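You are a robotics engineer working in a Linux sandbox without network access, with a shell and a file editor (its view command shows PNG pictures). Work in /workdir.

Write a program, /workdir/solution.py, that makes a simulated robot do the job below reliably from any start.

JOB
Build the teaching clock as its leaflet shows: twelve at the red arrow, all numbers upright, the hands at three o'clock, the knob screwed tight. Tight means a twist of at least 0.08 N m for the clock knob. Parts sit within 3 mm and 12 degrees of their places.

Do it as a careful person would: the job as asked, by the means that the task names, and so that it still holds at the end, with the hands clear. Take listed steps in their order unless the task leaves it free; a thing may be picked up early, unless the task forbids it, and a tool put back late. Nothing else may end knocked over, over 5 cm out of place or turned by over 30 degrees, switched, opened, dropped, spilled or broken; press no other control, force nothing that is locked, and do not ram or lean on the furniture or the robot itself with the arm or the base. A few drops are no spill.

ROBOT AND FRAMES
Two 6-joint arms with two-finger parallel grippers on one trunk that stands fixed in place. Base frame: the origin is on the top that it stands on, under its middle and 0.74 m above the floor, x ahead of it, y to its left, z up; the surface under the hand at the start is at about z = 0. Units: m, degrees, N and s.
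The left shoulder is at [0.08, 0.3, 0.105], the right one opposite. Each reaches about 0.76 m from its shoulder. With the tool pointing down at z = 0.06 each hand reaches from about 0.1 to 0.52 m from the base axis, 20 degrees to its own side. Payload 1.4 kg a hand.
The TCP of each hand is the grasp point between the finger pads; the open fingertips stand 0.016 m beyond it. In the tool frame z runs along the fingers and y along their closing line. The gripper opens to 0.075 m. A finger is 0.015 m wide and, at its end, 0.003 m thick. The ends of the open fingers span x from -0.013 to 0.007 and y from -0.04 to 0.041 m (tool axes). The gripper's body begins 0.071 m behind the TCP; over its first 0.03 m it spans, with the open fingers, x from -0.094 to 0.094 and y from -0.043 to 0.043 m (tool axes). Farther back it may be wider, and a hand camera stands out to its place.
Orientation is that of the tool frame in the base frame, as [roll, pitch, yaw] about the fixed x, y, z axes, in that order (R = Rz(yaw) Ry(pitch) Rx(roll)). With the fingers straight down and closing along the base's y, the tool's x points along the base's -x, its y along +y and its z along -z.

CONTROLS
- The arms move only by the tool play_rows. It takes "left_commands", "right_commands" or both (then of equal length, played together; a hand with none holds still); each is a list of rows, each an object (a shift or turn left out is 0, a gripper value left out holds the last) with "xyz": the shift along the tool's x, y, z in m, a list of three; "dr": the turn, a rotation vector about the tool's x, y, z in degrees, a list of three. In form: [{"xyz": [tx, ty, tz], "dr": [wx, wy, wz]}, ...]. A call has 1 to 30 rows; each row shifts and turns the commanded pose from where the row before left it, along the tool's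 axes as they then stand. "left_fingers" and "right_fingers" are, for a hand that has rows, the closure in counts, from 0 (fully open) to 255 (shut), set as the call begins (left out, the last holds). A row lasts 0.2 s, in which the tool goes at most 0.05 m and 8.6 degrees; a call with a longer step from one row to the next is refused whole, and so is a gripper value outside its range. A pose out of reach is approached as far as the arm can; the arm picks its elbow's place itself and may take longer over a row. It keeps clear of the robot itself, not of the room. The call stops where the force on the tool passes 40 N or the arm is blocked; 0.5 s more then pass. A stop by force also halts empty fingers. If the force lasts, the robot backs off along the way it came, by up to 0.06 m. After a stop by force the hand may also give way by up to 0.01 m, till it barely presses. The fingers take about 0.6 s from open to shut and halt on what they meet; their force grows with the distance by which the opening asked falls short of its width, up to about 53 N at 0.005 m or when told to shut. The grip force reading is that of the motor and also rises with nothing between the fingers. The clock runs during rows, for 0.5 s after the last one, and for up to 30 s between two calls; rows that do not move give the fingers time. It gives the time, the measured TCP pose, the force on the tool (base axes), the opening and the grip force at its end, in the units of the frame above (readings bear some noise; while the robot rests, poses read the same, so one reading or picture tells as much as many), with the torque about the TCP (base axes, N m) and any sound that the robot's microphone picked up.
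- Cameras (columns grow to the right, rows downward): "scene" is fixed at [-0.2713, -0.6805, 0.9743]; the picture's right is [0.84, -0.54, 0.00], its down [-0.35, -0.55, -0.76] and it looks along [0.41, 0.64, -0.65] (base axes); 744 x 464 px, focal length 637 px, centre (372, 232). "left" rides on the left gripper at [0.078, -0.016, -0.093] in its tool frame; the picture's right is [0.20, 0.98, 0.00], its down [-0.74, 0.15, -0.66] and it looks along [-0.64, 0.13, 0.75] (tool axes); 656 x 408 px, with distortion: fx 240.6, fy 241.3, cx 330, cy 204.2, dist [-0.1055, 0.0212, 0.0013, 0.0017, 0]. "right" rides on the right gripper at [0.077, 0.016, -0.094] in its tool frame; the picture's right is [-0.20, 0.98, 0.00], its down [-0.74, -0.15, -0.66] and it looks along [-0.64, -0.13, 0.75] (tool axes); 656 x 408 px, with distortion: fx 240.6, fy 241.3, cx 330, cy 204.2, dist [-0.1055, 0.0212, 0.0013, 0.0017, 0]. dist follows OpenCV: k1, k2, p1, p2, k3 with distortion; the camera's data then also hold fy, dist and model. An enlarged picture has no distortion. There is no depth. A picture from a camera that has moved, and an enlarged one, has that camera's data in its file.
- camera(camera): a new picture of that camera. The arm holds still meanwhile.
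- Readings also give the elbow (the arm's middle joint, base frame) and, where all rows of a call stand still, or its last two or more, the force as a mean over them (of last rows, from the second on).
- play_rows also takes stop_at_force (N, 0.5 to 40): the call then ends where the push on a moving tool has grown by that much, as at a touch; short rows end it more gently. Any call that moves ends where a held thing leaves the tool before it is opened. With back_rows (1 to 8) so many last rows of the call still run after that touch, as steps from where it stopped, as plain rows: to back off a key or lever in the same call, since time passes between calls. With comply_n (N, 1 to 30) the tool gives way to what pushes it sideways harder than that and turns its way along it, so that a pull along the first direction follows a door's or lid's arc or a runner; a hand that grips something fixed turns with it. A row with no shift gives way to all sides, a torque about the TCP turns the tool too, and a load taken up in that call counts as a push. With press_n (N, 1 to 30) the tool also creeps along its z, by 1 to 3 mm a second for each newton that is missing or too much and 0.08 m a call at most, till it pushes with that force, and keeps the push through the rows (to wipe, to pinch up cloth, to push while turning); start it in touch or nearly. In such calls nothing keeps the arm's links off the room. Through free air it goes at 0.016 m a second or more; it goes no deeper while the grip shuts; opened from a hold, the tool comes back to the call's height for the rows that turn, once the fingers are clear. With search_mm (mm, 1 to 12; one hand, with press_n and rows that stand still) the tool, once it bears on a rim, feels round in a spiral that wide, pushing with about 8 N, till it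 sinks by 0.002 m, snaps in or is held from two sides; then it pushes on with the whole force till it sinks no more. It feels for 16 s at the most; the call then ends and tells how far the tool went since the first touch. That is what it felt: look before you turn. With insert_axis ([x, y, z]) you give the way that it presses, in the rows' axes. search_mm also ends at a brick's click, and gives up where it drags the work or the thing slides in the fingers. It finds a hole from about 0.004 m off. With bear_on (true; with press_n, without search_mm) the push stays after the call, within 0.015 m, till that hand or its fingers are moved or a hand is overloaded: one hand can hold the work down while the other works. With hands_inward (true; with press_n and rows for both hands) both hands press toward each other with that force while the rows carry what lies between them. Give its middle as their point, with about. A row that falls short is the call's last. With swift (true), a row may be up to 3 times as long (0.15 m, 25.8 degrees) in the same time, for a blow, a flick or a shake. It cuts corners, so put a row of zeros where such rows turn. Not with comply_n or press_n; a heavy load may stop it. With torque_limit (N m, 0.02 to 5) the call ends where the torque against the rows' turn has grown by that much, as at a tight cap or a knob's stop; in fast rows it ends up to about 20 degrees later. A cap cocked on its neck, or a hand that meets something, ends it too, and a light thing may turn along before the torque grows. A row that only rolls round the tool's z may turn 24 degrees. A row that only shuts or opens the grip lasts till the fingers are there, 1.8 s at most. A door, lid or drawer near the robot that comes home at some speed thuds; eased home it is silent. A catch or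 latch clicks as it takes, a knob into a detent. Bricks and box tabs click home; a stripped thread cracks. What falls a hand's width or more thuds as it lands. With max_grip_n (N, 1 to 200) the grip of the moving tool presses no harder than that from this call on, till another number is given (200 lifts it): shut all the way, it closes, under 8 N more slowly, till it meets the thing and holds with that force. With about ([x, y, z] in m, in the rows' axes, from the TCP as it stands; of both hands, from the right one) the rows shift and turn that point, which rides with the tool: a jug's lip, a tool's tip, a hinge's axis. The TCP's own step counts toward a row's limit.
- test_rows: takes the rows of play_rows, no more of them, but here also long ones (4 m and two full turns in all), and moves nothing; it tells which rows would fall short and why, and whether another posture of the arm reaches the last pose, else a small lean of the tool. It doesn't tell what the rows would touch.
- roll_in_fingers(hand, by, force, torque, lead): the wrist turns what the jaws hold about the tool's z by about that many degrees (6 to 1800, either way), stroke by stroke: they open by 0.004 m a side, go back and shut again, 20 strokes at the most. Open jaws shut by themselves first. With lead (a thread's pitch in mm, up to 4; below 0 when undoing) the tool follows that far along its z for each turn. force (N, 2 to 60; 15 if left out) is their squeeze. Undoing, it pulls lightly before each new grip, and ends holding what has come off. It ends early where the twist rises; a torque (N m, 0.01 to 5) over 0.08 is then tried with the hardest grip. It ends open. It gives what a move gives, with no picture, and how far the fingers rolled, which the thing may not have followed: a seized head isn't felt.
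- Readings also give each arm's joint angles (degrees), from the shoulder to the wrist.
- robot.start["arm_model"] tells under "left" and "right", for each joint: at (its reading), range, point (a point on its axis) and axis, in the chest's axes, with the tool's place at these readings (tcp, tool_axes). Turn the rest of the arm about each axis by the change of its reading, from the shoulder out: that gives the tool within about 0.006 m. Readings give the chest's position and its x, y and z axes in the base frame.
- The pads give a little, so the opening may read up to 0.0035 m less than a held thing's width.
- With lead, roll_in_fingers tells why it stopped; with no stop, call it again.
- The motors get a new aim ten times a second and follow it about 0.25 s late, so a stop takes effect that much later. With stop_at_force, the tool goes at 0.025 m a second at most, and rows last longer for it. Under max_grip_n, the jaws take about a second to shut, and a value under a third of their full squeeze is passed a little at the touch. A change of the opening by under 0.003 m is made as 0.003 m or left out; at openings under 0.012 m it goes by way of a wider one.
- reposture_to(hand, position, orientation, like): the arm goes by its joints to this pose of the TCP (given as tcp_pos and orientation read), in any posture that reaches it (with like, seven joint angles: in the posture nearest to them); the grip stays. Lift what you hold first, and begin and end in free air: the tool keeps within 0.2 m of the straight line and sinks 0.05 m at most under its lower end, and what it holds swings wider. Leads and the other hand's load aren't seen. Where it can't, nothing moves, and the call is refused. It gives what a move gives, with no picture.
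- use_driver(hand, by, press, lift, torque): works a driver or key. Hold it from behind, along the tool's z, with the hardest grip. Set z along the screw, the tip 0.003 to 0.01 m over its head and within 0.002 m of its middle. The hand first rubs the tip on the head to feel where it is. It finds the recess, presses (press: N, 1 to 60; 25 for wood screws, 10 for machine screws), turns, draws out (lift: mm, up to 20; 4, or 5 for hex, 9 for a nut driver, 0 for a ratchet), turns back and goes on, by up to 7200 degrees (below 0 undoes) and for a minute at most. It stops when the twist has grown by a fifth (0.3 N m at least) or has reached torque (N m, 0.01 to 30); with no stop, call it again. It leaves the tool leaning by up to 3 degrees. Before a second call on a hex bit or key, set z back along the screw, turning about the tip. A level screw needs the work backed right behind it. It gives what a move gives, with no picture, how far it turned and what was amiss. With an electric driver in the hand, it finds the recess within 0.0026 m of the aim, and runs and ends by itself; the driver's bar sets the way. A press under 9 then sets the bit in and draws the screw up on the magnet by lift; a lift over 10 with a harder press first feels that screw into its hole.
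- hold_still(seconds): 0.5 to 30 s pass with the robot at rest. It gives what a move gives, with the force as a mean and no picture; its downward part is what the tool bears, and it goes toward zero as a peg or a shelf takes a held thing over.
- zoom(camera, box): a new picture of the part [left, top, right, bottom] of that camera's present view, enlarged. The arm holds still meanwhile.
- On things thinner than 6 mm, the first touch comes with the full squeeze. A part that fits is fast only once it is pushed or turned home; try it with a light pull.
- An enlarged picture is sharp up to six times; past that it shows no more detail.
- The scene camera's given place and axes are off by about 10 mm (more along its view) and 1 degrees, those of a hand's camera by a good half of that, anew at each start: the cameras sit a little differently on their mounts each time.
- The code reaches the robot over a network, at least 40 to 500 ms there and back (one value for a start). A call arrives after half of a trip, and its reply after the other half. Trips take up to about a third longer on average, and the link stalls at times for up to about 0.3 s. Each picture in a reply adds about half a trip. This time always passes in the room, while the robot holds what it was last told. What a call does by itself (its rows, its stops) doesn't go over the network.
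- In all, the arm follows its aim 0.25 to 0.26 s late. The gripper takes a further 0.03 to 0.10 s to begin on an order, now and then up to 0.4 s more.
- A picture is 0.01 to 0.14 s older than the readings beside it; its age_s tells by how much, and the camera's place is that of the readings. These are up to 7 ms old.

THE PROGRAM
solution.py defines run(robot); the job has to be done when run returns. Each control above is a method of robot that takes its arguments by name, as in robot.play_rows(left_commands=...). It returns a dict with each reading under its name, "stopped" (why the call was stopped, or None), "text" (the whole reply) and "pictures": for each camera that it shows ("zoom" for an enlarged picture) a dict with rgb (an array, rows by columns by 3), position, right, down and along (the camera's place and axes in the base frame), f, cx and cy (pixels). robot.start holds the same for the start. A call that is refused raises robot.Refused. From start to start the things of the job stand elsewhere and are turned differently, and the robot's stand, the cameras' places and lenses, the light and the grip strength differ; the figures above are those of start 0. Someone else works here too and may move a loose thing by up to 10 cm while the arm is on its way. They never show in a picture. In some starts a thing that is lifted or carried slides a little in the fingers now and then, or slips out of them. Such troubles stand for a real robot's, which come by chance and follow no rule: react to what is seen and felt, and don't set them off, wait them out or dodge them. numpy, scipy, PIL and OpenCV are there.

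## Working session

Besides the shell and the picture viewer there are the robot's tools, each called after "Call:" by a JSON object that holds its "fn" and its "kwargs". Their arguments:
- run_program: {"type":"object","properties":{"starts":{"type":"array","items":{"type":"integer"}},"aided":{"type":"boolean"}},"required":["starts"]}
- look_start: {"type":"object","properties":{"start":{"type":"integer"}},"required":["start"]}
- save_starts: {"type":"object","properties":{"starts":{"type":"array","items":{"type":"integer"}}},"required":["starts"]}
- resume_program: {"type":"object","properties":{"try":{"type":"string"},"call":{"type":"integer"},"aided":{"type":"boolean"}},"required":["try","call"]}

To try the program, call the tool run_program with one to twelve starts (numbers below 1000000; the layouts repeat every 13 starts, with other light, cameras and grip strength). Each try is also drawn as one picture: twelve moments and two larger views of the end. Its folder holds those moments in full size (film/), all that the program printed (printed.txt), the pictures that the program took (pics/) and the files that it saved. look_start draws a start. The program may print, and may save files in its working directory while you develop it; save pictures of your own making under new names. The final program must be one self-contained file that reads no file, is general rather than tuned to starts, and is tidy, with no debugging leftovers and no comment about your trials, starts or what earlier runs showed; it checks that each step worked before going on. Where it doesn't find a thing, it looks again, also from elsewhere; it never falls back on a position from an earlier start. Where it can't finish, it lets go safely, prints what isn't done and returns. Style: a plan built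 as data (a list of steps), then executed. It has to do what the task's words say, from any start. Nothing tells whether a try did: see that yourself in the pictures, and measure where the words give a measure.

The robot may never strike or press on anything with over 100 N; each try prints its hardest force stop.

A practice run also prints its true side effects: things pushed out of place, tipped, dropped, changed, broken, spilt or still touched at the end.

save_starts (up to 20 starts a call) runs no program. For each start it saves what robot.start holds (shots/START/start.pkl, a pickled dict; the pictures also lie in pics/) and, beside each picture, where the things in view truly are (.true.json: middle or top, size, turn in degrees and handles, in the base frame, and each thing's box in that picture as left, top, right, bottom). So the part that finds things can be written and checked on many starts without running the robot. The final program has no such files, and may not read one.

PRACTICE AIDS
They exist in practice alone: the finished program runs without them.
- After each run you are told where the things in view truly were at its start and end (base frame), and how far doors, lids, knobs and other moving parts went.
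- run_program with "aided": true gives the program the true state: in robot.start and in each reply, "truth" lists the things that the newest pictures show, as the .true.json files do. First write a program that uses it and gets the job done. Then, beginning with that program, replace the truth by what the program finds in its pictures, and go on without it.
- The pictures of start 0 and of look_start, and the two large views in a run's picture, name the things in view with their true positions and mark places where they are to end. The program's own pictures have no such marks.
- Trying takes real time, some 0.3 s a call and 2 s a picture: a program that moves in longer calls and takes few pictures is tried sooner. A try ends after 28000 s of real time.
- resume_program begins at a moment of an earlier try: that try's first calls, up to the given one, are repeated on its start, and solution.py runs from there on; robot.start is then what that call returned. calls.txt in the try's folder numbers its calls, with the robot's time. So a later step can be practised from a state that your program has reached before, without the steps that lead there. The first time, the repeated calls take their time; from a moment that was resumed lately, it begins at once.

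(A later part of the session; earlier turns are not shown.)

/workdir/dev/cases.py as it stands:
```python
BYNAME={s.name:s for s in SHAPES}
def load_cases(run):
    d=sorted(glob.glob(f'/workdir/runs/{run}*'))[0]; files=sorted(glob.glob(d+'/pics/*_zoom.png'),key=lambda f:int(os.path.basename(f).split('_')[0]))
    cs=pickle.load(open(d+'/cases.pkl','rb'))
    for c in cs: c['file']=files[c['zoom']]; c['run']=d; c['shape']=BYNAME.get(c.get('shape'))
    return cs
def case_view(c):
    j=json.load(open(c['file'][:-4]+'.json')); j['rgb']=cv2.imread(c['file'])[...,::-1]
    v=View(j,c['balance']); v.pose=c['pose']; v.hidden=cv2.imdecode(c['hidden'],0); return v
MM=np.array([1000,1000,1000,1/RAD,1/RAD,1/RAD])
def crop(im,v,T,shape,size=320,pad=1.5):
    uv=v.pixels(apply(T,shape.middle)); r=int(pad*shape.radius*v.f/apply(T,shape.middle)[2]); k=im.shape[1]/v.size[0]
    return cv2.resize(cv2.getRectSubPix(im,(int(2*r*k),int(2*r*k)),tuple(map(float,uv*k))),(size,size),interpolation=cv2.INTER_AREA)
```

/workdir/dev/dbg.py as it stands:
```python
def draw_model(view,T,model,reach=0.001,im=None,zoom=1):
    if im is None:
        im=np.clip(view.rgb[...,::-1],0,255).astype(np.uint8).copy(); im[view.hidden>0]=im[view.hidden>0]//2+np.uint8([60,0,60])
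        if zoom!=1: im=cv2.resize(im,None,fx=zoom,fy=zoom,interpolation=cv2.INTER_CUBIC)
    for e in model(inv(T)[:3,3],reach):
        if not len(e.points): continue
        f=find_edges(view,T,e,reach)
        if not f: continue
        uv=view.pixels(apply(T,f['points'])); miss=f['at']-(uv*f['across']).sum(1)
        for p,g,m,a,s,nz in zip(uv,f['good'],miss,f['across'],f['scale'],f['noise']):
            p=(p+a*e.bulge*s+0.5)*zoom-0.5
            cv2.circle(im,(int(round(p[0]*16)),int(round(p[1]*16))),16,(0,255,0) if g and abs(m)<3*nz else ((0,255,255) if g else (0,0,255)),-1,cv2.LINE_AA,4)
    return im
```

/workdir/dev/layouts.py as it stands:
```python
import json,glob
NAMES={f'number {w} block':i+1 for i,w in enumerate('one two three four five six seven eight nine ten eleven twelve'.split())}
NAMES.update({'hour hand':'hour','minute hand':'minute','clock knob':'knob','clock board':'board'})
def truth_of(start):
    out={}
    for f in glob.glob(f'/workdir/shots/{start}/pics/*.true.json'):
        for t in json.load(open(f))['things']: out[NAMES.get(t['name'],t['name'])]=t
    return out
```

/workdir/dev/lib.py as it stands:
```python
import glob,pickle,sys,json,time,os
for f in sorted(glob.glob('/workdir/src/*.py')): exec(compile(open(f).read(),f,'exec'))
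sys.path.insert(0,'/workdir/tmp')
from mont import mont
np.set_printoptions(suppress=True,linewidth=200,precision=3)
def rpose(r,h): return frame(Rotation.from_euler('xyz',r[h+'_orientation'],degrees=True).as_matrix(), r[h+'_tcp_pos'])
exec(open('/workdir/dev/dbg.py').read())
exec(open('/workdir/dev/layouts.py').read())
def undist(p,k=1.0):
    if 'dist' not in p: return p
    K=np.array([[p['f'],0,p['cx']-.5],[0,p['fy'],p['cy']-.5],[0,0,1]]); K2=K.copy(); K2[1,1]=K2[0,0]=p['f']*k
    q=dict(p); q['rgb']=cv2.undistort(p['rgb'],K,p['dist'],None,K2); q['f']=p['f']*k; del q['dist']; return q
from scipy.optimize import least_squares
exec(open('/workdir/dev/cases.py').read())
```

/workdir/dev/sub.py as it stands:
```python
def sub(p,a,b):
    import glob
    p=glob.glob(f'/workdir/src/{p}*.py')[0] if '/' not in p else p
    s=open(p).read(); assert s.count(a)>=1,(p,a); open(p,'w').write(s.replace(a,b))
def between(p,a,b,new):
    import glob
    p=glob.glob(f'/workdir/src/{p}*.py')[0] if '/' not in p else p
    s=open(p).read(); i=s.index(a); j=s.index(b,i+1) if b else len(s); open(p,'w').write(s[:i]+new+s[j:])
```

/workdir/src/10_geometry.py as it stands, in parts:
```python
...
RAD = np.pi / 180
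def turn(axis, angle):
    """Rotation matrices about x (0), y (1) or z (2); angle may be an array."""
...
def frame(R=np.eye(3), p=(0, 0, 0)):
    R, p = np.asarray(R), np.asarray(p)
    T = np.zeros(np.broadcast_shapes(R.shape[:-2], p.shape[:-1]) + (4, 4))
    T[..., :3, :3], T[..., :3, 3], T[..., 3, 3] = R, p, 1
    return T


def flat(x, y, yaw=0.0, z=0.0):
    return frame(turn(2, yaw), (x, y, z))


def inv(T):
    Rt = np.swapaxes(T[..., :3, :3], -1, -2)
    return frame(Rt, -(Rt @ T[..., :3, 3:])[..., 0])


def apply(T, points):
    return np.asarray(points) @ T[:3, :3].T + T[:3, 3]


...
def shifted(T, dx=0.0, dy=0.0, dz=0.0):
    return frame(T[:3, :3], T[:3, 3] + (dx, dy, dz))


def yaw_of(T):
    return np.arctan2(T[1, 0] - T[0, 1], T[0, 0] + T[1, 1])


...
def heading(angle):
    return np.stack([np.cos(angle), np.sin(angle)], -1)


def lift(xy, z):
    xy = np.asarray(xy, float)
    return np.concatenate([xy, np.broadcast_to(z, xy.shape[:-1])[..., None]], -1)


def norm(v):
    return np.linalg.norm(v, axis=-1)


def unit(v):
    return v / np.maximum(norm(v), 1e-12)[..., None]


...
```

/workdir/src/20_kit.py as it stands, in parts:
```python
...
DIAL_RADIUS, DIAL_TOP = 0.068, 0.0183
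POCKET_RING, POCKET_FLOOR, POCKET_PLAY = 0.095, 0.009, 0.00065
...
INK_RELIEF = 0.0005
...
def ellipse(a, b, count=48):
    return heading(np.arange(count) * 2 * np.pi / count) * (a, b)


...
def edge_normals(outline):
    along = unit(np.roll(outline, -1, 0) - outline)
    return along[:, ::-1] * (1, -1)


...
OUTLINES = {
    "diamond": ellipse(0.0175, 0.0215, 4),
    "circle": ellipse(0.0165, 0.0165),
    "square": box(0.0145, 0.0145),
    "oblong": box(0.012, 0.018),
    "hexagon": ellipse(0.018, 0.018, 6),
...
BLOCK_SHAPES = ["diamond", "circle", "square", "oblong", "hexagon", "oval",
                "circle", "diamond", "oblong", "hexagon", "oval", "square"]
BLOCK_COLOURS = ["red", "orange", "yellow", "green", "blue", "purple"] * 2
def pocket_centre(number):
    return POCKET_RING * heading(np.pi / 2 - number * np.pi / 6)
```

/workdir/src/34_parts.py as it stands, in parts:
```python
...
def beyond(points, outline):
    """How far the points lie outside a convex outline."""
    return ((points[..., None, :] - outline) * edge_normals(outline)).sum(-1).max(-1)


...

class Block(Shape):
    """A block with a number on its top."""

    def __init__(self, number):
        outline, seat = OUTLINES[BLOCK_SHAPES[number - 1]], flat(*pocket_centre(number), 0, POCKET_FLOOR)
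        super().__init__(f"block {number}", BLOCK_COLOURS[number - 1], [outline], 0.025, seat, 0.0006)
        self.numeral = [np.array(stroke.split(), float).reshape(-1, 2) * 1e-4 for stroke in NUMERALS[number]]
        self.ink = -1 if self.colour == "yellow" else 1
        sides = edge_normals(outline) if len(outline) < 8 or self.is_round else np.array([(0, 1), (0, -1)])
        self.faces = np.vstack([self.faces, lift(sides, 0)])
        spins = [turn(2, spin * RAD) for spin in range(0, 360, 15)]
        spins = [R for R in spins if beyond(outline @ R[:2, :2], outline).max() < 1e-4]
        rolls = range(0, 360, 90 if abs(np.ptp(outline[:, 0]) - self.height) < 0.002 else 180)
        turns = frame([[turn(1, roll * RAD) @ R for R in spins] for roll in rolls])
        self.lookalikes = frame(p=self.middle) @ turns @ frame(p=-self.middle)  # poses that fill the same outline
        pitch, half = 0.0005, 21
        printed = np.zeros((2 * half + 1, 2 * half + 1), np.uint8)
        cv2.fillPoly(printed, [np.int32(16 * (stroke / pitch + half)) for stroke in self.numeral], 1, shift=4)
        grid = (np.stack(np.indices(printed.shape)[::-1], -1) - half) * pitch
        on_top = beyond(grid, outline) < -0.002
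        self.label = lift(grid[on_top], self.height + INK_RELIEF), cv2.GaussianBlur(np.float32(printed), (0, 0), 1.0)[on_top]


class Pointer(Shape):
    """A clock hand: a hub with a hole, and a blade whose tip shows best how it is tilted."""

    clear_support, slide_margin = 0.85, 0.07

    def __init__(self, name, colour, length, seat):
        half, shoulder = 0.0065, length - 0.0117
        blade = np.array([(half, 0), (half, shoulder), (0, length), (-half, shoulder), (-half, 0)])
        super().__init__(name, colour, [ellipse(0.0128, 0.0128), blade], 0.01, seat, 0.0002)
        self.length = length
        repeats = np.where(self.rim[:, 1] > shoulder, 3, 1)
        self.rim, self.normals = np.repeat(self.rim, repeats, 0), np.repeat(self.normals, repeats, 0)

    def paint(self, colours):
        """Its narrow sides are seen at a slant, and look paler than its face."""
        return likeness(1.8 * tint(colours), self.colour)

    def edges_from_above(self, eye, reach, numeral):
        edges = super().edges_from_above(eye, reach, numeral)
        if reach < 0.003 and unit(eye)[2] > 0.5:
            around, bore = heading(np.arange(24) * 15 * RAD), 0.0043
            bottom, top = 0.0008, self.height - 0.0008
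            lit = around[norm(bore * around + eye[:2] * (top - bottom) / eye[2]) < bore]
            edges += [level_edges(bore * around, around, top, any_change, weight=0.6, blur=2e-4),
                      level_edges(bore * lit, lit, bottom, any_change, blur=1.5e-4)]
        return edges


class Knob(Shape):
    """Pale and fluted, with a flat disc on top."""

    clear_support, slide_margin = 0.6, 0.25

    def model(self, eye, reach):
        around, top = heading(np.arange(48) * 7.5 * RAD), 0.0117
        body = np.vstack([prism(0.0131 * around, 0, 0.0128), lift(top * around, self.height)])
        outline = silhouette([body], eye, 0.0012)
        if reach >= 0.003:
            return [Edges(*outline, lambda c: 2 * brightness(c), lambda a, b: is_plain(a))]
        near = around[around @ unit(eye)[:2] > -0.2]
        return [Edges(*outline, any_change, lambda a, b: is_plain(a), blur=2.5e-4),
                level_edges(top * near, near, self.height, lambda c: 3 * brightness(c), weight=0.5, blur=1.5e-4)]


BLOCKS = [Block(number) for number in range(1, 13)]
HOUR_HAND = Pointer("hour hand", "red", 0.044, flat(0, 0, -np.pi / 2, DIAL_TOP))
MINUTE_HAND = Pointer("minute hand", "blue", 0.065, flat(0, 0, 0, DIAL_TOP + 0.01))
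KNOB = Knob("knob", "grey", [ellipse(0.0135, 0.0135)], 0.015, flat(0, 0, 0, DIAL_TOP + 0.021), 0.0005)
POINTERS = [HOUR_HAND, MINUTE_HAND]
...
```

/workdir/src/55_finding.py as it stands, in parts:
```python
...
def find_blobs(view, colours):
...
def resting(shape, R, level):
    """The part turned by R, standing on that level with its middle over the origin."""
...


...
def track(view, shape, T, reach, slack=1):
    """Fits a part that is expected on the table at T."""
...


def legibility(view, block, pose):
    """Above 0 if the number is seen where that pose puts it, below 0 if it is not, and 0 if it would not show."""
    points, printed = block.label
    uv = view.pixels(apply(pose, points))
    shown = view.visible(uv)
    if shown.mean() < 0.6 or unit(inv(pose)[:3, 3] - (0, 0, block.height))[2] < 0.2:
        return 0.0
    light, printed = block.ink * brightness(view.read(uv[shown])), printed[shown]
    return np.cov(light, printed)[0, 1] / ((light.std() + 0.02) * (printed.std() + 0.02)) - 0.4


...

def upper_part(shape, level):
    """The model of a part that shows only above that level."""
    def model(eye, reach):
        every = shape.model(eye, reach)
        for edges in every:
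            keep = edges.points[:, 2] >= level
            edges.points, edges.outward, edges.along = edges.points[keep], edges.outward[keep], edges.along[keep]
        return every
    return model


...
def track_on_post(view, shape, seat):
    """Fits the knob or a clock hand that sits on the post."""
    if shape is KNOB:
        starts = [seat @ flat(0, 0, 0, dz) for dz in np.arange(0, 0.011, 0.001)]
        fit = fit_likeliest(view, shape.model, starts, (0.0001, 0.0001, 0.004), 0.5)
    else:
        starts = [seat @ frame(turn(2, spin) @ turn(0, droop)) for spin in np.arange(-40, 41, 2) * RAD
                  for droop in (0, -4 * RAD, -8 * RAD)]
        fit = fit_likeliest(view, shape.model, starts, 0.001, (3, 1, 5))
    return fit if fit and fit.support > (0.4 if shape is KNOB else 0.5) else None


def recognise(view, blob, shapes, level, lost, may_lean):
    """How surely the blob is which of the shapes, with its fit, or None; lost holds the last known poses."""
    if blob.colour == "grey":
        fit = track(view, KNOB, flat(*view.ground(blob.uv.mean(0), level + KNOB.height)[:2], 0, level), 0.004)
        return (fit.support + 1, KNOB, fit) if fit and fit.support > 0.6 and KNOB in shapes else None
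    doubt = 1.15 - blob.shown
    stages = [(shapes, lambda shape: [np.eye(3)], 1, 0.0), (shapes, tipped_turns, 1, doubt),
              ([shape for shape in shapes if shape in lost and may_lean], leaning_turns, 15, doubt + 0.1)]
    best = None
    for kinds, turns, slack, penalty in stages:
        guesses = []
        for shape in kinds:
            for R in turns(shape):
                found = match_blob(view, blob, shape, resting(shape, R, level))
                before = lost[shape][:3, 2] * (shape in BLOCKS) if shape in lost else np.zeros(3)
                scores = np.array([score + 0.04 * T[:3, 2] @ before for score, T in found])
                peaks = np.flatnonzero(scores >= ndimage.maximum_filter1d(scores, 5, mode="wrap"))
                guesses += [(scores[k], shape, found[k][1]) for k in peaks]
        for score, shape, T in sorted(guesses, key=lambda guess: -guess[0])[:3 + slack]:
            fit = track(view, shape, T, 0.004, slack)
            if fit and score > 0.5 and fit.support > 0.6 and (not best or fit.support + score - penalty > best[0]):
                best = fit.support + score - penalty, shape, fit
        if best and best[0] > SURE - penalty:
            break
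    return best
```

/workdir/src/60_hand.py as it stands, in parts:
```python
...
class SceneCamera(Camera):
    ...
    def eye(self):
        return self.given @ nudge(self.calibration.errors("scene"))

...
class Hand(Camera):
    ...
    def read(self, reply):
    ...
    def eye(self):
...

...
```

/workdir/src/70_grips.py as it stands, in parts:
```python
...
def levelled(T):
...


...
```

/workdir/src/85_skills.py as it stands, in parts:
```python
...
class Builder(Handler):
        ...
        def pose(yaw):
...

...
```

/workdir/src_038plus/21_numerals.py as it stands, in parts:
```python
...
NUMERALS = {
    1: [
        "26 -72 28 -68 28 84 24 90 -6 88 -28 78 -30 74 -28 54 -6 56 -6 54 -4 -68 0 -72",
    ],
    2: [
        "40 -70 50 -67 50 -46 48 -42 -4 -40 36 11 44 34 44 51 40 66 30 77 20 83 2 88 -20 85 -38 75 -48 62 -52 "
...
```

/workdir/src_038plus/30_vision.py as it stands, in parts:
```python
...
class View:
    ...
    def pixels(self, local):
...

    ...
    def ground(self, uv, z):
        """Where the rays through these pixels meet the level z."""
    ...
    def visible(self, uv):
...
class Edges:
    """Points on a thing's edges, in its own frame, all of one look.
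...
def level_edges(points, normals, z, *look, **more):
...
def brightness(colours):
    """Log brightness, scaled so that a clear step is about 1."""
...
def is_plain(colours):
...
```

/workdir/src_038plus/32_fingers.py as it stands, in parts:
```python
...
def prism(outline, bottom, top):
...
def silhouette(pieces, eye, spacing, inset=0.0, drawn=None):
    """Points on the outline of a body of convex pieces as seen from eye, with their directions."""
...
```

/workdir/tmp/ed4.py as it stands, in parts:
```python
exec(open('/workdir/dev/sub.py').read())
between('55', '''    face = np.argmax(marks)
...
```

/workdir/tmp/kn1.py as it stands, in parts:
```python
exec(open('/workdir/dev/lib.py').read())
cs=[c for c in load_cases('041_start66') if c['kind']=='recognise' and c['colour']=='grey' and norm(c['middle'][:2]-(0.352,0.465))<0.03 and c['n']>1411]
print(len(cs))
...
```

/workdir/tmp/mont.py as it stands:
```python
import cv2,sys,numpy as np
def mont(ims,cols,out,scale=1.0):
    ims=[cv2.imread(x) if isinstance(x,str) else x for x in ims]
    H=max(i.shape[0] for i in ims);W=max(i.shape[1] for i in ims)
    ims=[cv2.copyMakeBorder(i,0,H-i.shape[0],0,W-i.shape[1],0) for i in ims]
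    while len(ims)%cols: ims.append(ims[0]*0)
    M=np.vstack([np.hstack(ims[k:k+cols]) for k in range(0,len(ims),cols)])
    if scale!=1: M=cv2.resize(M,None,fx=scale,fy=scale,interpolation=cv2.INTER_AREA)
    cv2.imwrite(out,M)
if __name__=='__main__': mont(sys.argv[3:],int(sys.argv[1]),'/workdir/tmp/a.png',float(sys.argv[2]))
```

View /workdir/tmp/a.png

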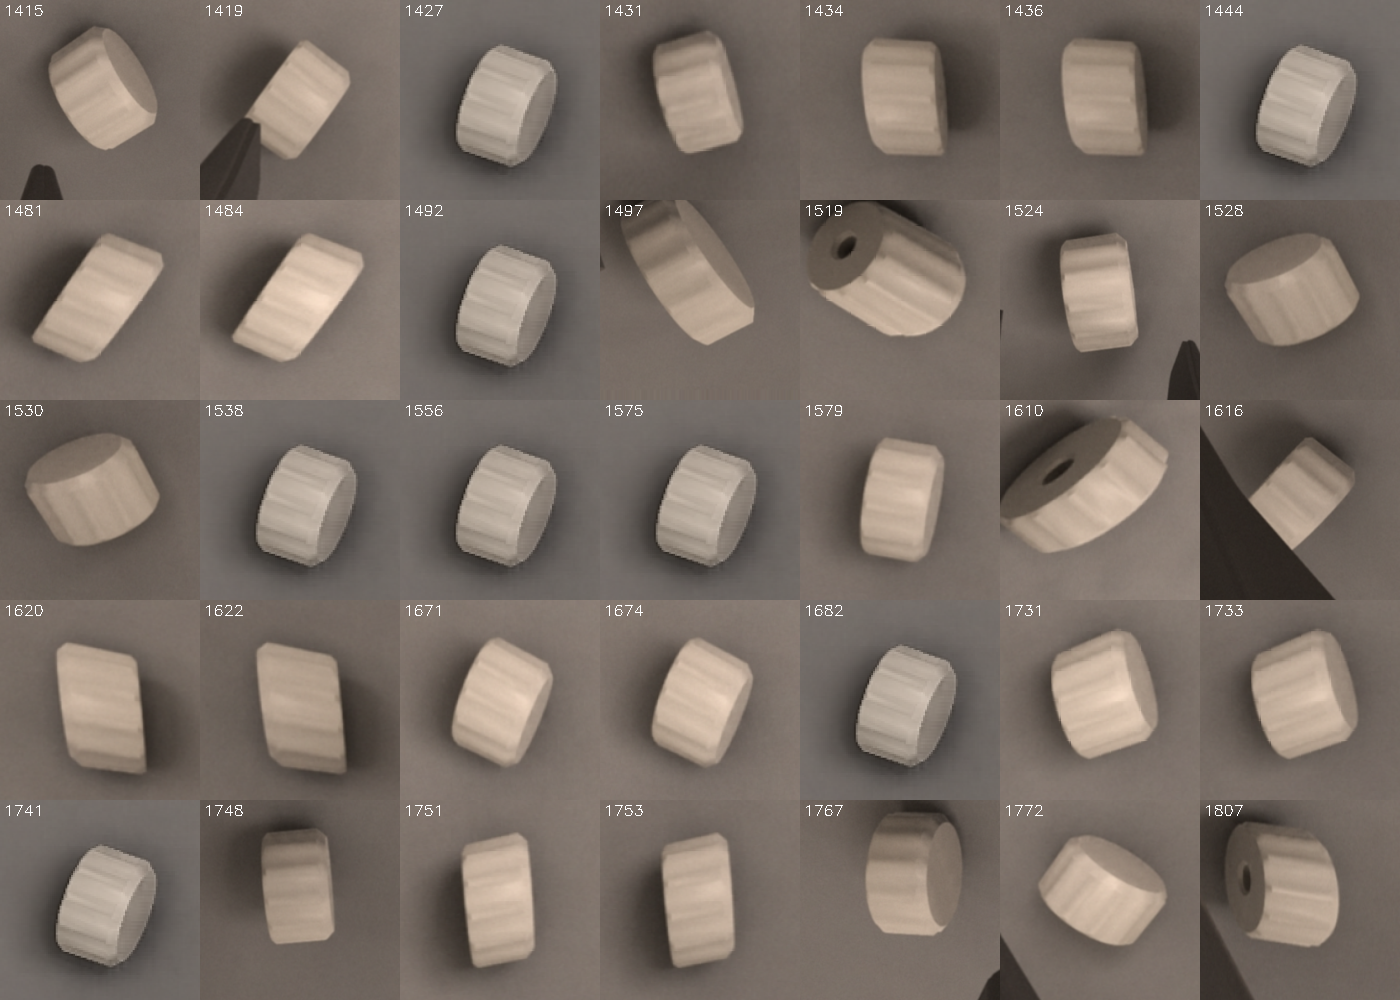

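```bash
cd /workdir; cp -r src src_041; cat > tmp/e1.py <<'E'
exec(open('/workdir/dev/sub.py').read())
between('34','class Block(Shape):','class Pointer(Shape):','''class Marked(Shape):
    """A stout part with a mark on one face, at that height, which tells how it lies."""

    def mark(self, strokes, height, spins):
        outline = self.outlines[0]
        sides = edge_normals(outline) if len(outline) < 8 or self.is_round else np.array([(0, 1), (0, -1)])
        self.faces = np.vstack([self.faces, lift(sides, 0)])
        spins = [R for R in turn(2, spins) if beyond(outline @ R[:2, :2], outline).max() < 1e-4]
        rolls = range(0, 360, 90 if abs(np.ptp(outline[:, 0]) - self.height) < 0.002 else 180)
        turns = frame([[turn(1, roll * RAD) @ R for R in spins] for roll in rolls])
        self.lookalikes = frame(p=self.middle) @ turns @ frame(p=-self.middle)  # poses that fill the same outline
        pitch, half = 0.0005, 21
        printed = np.zeros((2 * half + 1, 2 * half + 1), np.uint8)
        cv2.fillPoly(printed, [np.int32(16 * (stroke / pitch + half)) for stroke in strokes], 1, shift=4)
        grid = (np.stack(np.indices(printed.shape)[::-1], -1) - half) * pitch
        on_face = beyond(grid, outline) < -self.margin
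        self.label = lift(grid[on_face], height), cv2.GaussianBlur(np.float32(printed), (0, 0), 1.0)[on_face]


class Block(Marked):
    """A block with a number on its top."""

    margin = 0.002

    def __init__(self, number):
        outline, seat = OUTLINES[BLOCK_SHAPES[number - 1]], flat(*pocket_centre(number), 0, POCKET_FLOOR)
        super().__init__(f"block {number}", BLOCK_COLOURS[number - 1], [outline], 0.025, seat, 0.0006)
        self.numeral = [np.array(stroke.split(), float).reshape(-1, 2) * 1e-4 for stroke in NUMERALS[number]]
        self.ink = -1 if self.colour == "yellow" else 1
        self.mark(self.numeral, self.height + INK_RELIEF, np.arange(24) * 15 * RAD)


''')
between('34','class Knob(Shape):','BLOCKS = [','''class Knob(Marked):
    """Pale and fluted, with a flat disc on top and a threaded hole below."""

    clear_support, slide_margin = 0.6, 0.25
    ink, margin = -1, 0.005

    def __init__(self):
        super().__init__("knob", "grey", [ellipse(0.0135, 0.0135)], 0.015, flat(0, 0, 0, DIAL_TOP + 0.021), 0.0005)
        self.mark([ellipse(0.003, 0.003)], 0.0, np.zeros(1))

    def model(self, eye, reach):
        around, top = heading(np.arange(48) * 7.5 * RAD), 0.0117
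        body = np.vstack([prism(0.0131 * around, 0, 0.0128), lift(top * around, self.height)])
        outline = silhouette([body], eye, 0.0012)
        if reach >= 0.003:
            return [Edges(*outline, lambda c: 2 * brightness(c), lambda a, b: is_plain(a))]
        near = around[(around @ unit(eye)[:2] > -0.2) & (eye[2] > 0.03)]
        return [Edges(*outline, any_change, lambda a, b: is_plain(a), blur=2.5e-4),
                level_edges(top * near, near, self.height, lambda c: 3 * brightness(c), weight=0.5, blur=1.5e-4)]


''')
sub('34','KNOB = Knob("knob", "grey", [ellipse(0.0135, 0.0135)], 0.015, flat(0, 0, 0, DIAL_TOP + 0.021), 0.0005)','KNOB = Knob()')
E
python tmp/e1.py; cat src/10_geometry.py | sed -n 1,162p
```

```text
"""Builds the teaching clock: twelve number blocks, the hour and minute hands, and the knob.

Pictures of the board tell where the robot's hands truly are. Each part is found by its colour, outline and
number, taken in a grip that suits its seat, and led into the seat by eye.
The plan is the list of steps in make_plan, at the end.
"""
import copy
from collections import deque
from typing import Callable, NamedTuple

import cv2
import numpy as np
from scipy import ndimage
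from scipy.sparse.csgraph import dijkstra
from scipy.spatial.transform import Rotation

# ---------------------------------------------------------------------------
# Frames
# ---------------------------------------------------------------------------

RAD = np.pi / 180


def turn(axis, angle):
    """Rotation matrices about x (0), y (1) or z (2); angle may be an array."""
    c, s = np.cos(angle), np.sin(angle)
    i, j = (axis + 1) % 3, (axis + 2) % 3
    R = np.zeros(np.shape(angle) + (3, 3))
    R[..., axis, axis] = 1
    R[..., i, i] = R[..., j, j] = c
    R[..., i, j], R[..., j, i] = -s, s
    return R


def frame(R=np.eye(3), p=(0, 0, 0)):
    R, p = np.asarray(R), np.asarray(p)
    T = np.zeros(np.broadcast_shapes(R.shape[:-2], p.shape[:-1]) + (4, 4))
    T[..., :3, :3], T[..., :3, 3], T[..., 3, 3] = R, p, 1
    return T


def flat(x, y, yaw=0.0, z=0.0):
    return frame(turn(2, yaw), (x, y, z))


def inv(T):
    Rt = np.swapaxes(T[..., :3, :3], -1, -2)
    return frame(Rt, -(Rt @ T[..., :3, 3:])[..., 0])


def apply(T, points):
    return np.asarray(points) @ T[:3, :3].T + T[:3, 3]


def rotvec(R):
    return Rotation.from_matrix(R).as_rotvec()


def nudge(step):
    """Frame of a shift (first three) and a rotation vector (last three)."""
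    return frame(Rotation.from_rotvec(step[..., 3:]).as_matrix(), step[..., :3])


def step_of(T):
    return np.concatenate([T[..., :3, 3], rotvec(T[..., :3, :3])], -1)


def shifted(T, dx=0.0, dy=0.0, dz=0.0):
    return frame(T[:3, :3], T[:3, 3] + (dx, dy, dz))


def yaw_of(T):
    return np.arctan2(T[1, 0] - T[0, 1], T[0, 0] + T[1, 1])


def tilt_of(T):
    return np.arccos(np.clip(T[2, 2], -1, 1))


def wrap(angle):
    return (angle + np.pi) % (2 * np.pi) - np.pi


def heading(angle):
    return np.stack([np.cos(angle), np.sin(angle)], -1)


def lift(xy, z):
    xy = np.asarray(xy, float)
    return np.concatenate([xy, np.broadcast_to(z, xy.shape[:-1])[..., None]], -1)


def norm(v):
    return np.linalg.norm(v, axis=-1)


def unit(v):
    return v / np.maximum(norm(v), 1e-12)[..., None]


def tool_pose(point, yaw, lean=0.0):
    """Fingers down at point, the camera looking along yaw; lean tips them that way."""
    R = turn(2, yaw) @ turn(1, np.pi - np.asarray(lean))
    return frame(R, point)


# ---------------------------------------------------------------------------
# Arm kinematics
# ---------------------------------------------------------------------------

SIDES = {"left": 1, "right": -1}
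JOINT_RANGE = RAD * np.array([[-148, 173], [-88, 118], [2, 175], [-88, 88], [2, 178], [-118, 118]])
MOUNT = np.array([0.06, 0.3, 0.105])
SHOULDER, UPPER_ARM, FOREARM, ELBOW_CRANK, WRIST = 0.02, 0.264, 0.245, 0.06, 0.074
TCP_OFFSET = np.array([0.044, 0.0, 0.1663])


def mount_of(side):
    return MOUNT * (1, SIDES[side], 1)


def links(side, q):
    """Frames of turret, upper arm, forearm, wrist, wrist pivot and tool at joint angles q."""
    s, q = SIDES[side], np.asarray(q)
    turret = frame(turn(2, -s * q[..., 0]), mount_of(side))
    upper = turret @ frame(turn(1, q[..., 1]), (SHOULDER, 0, 0))
    fore = upper @ frame(turn(1, q[..., 2]), (0, 0, UPPER_ARM))
    wrist = fore @ frame(turn(1, q[..., 3]), (-ELBOW_CRANK, 0, FOREARM))
    pivot = wrist @ frame(turn(0, -s * (q[..., 4] - np.pi / 2)), (0, 0, WRIST))
    tool = pivot @ frame(turn(2, -s * q[..., 5])) @ frame(p=TCP_OFFSET)
    return turret, upper, fore, wrist, pivot, tool


def forward(side, q):
    return links(side, q)[-1]


def inverse(side, T):
    """Joint angles for tool poses T; NaN where the arm is too short."""
    s, R = SIDES[side], T[..., :3, :3]
    pivot = T[..., :3, 3] - R @ TCP_OFFSET - mount_of(side)
    azimuth = np.arctan2(pivot[..., 1], pivot[..., 0])
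    local = turn(2, -azimuth) @ R
    pitch = np.arctan2(local[..., 0, 2], local[..., 2, 2]) % (2 * np.pi)
    swing = -np.arcsin(np.clip(local[..., 1, 2], -1, 1))
    rest = turn(0, -swing) @ turn(1, -pitch) @ local
    roll = np.arctan2(rest[..., 1, 0], rest[..., 0, 0])
    out = np.hypot(pivot[..., 0], pivot[..., 1]) - SHOULDER - WRIST * np.sin(pitch)
    up = pivot[..., 2] - WRIST * np.cos(pitch)
    fore = np.hypot(FOREARM, ELBOW_CRANK)
    cosine = (out ** 2 + up ** 2 - UPPER_ARM ** 2 - fore ** 2) / (2 * UPPER_ARM * fore)
    bend = np.arccos(np.where(abs(cosine) <= 1, cosine, np.nan))
    shoulder = np.arctan2(out, up) - np.arctan2(fore * np.sin(bend), UPPER_ARM + fore * cosine)
    elbow = bend + np.arctan2(ELBOW_CRANK, FOREARM)
    return np.stack([-s * azimuth, shoulder, elbow, pitch - shoulder - elbow,
                     np.pi / 2 - s * swing, -s * roll], -1)


def joint_margin(q):
    """Distance to the nearest joint stop; negative when out of range or reach."""
    margin = np.minimum(q - JOINT_RANGE[:, 0], JOINT_RANGE[:, 1] - q).min(-1)
    return np.nan_to_num(margin, nan=-1.0)
```

```bash
cd /workdir; cat > tmp/e2.py <<'E'
exec(open('/workdir/dev/sub.py').read())
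between('55','def legibility(','def upper_part(','''def legibility(view, shape, pose):
    """Above 0 if the mark is seen where that pose puts it, below 0 if it is not, and 0 if it would not show."""
    points, printed = shape.label
    uv = view.pixels(apply(pose, points))
    shown = view.visible(uv)
    if shown.mean() < 0.6 or unit(inv(pose)[:3, 3] - points.mean(0)) @ unit(points.mean(0) - shape.middle) < 0.2:
        return 0.0
    light, printed = shape.ink * brightness(view.read(uv[shown])), printed[shown]
    return np.cov(light, printed)[0, 1] / ((light.std() + 0.02) * (printed.std() + 0.02)) - 0.4


def best_turn(view, shape, fit, slack):
    """Of the poses in which a part fills the same outline, the one that its mark agrees with."""
    if shape in POINTERS:
        return fit
    poses = fit.pose @ shape.lookalikes
    marks = [max(legibility(view, shape, pose) for pose in spins) for spins in poses]
    if marks[0] == max(marks) == 0:
        return fit
    fits = [fit if face == spin == 0 else track(view, shape, view.pose @ poses[face, spin], 0.002, slack)
            for face, spin in np.ndindex(poses.shape[:2])
            if marks[face] == max(marks) and (marks[face] > 0 or not spin)]
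    return max(filter(None, fits), key=lambda found: found.support, default=None)


''')
between('55','def recognise(','    doubt = 1.15','''def recognise_knob(view, blob, level, tilts):
    """How surely the blob is the knob, tilted by one of those angles, with its fit, or None."""
    best = None
    for tilt in tilts:
        slack = 15 if tilt % 90 else 1
        for yaw in range(0, 360 if tilt else 1, 30):
            rest = resting(KNOB, turn(2, yaw * RAD) @ turn(1, tilt * RAD), level)
            at = view.ground(blob.uv.mean(0), apply(rest, KNOB.middle)[2] + KNOB.height / 2)
            fit = track(view, KNOB, shifted(rest, *at[:2]), 0.004, slack)
            merit = fit.support + 1 - 0.05 * bool(tilt) - 0.005 * slack if fit else 0
            if merit > max(1.595, best[0] if best else 0):
                best = merit, slack, fit
    fit = best and best_turn(view, KNOB, best[2], best[1])
    return (best[0], KNOB, fit) if fit else None


def recognise(view, blob, shapes, level, lost, may_lean):
    """How surely the blob is which of the shapes, with its fit, or None; lost holds the last known poses."""
    if blob.colour == "grey":
        return recognise_knob(view, blob, level, [0] + [90] * (KNOB in lost) + [30, 60] * (KNOB in lost and may_lean))
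''')
sub('85','''        if shape is KNOB:
            self.loose[shape] = flat(*self.loose[shape][:2, 3], yaw_of(before), self.loose[shape][2, 3])
''','''        if shape is KNOB:
            self.loose[shape] = levelled(self.loose[shape] @ flat(0, 0, yaw_of(inv(self.loose[shape]) @ before)))
''')
E
python tmp/e2.py; cat > tmp/kn2.py <<'E'
exec(open('/workdir/dev/lib.py').read())
cs=[c for c in load_cases('041_start66') if c['kind']=='recognise' and c['colour']=='grey' and c['n']>1411]
ims=[]; t0=time.time(); fp=[]
for c in cs:
    v=case_view(c); im=cv2.imread(c['file'])
    bs=find_blobs(v,['grey']); b=min(bs,key=lambda b:norm(b.middle-c['middle']),default=None)
    if b is None: continue
    r=recognise(v,b,[KNOB],0.0,{KNOB:np.eye(4)},False)
    if norm(c['middle'][:2]-(0.352,0.465))>0.03:
        fp.append((c['n'],r and round(r[0],2))); continue
    if r:
        T=v.pose@r[2].pose; im=draw_model(v,r[2].pose,KNOB.model)
        print(c['n'],round(r[0],2),np.round(apply(T,KNOB.middle)*1000),np.round(T[:3,2],2),[round(legibility(v,KNOB,p[0]),2) for p in r[2].pose@KNOB.lookalikes])
    else: print(c['n'],None)
    ims.append(crop(im,v,inv(v.pose)@flat(*c['middle'][:2],0,0.005),KNOB,200,1.6)); cv2.putText(ims[-1],str(c['n']),(3,15),0,0.5,(255,255,255))
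print(len(fp),[f for f in fp if f[1]],time.time()-t0)
mont(ims[:35],7,'/workdir/tmp/a.png')
E
python tmp/kn2.py
```

```text
1415 1.88 [352. 466.  13.] [-0.81 -0.58 -0.01] [0.0, np.float64(-0.49)]
1419 1.88 [351. 466.  15.] [-0.81 -0.59 -0.  ] [0.0, 0.0]
1427 1.91 [351. 467.  14.] [-0.81 -0.59 -0.02] [0.0, np.float64(-0.47)]
1431 1.94 [352. 466.  14.] [-0.82 -0.58 -0.  ] [0.0, 0.0]
1434 1.92 [352. 465.  14.] [-0.81 -0.58  0.01] [0.0, 0.0]
1436 1.93 [352. 465.  14.] [-0.81 -0.58  0.  ] [0.0, 0.0]
1444 1.86 [352. 467.  13.] [-0.81 -0.59 -0.02] [0.0, np.float64(-0.48)]
1481 1.93 [351. 466.  16.] [-0.81 -0.59 -0.  ] [0.0, 0.0]
1484 1.92 [351. 466.  16.] [-0.81 -0.59 -0.  ] [0.0, 0.0]
1492 1.86 [352. 467.  14.] [-0.81 -0.59 -0.02] [0.0, np.float64(-0.47)]
1497 1.85 [353. 461.  15.] [-0.82 -0.57 -0.01] [0.0, np.float64(-0.53)]
1519 1.88 [352. 466.  13.] [-0.78 -0.62  0.01] [np.float64(0.25), 0.0]
1524 1.94 [352. 464.  14.] [-0.82 -0.58 -0.01] [0.0, 0.0]
1528 1.85 [351. 465.  14.] [-0.81 -0.59 -0.02] [0.0, np.float64(-0.43)]
1530 1.86 [351. 465.  14.] [-0.81 -0.59 -0.02] [0.0, np.float64(-0.42)]
1538 1.85 [352. 467.  14.] [-0.81 -0.59 -0.02] [0.0, np.float64(-0.48)]
1556 1.86 [352. 467.  14.] [-0.81 -0.59 -0.02] [0.0, np.float64(-0.46)]
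1575 1.85 [352. 467.  14.] [-0.81 -0.59 -0.02] [0.0, np.float64(-0.45)]
1579 1.84 [352. 465.  12.] [-0.81 -0.58 -0.  ] [0.0, 0.0]
1610 1.89 [352. 466.  13.] [-0.79 -0.61  0.01] [np.float64(0.34), 0.0]
1616 1.93 [351. 466.  13.] [-0.8 -0.6 -0. ] [0.0, 0.0]
1620 1.93 [352. 464.  14.] [-0.81 -0.59 -0.  ] [0.0, 0.0]
1622 1.93 [352. 464.  15.] [-0.81 -0.59 -0.  ] [0.0, 0.0]
1671 1.84 [350. 466.  13.] [-0.8  -0.59 -0.  ] [0.0, 0.0]
1674 1.84 [351. 465.  13.] [-0.8  -0.59 -0.  ] [0.0, 0.0]
1682 1.87 [352. 467.  14.] [-0.81 -0.59 -0.02] [0.0, np.float64(-0.46)]
1731 1.84 [352. 466.  12.] [-0.81 -0.59 -0.01] [0.0, 0.0]
1733 1.84 [352. 466.  12.] [-0.81 -0.59 -0.01] [0.0, 0.0]
1741 1.87 [352. 467.  13.] [-0.81 -0.59 -0.02] [0.0, np.float64(-0.49)]
1748 1.94 [352. 465.  15.] [-0.82 -0.58 -0.  ] [0.0, 0.0]
1751 1.94 [352. 466.  15.] [-0.81 -0.59 -0.  ] [0.0, 0.0]
1753 1.94 [352. 466.  16.] [-0.81 -0.59 -0.  ] [0.0, 0.0]
1767 1.85 [351. 466.  12.] [-0.82 -0.57 -0.01] [0.0, np.float64(-0.47)]
1772 1.84 [351. 465.  13.] [-0.81 -0.59 -0.01] [0.0, np.float64(-0.52)]
1807 1.75 [352. 466.  12.] [-0.81 -0.58  0.01] [np.float64(0.27), 0.0]
69 [(1696, np.float64(1.64))] 24.250778436660767
```

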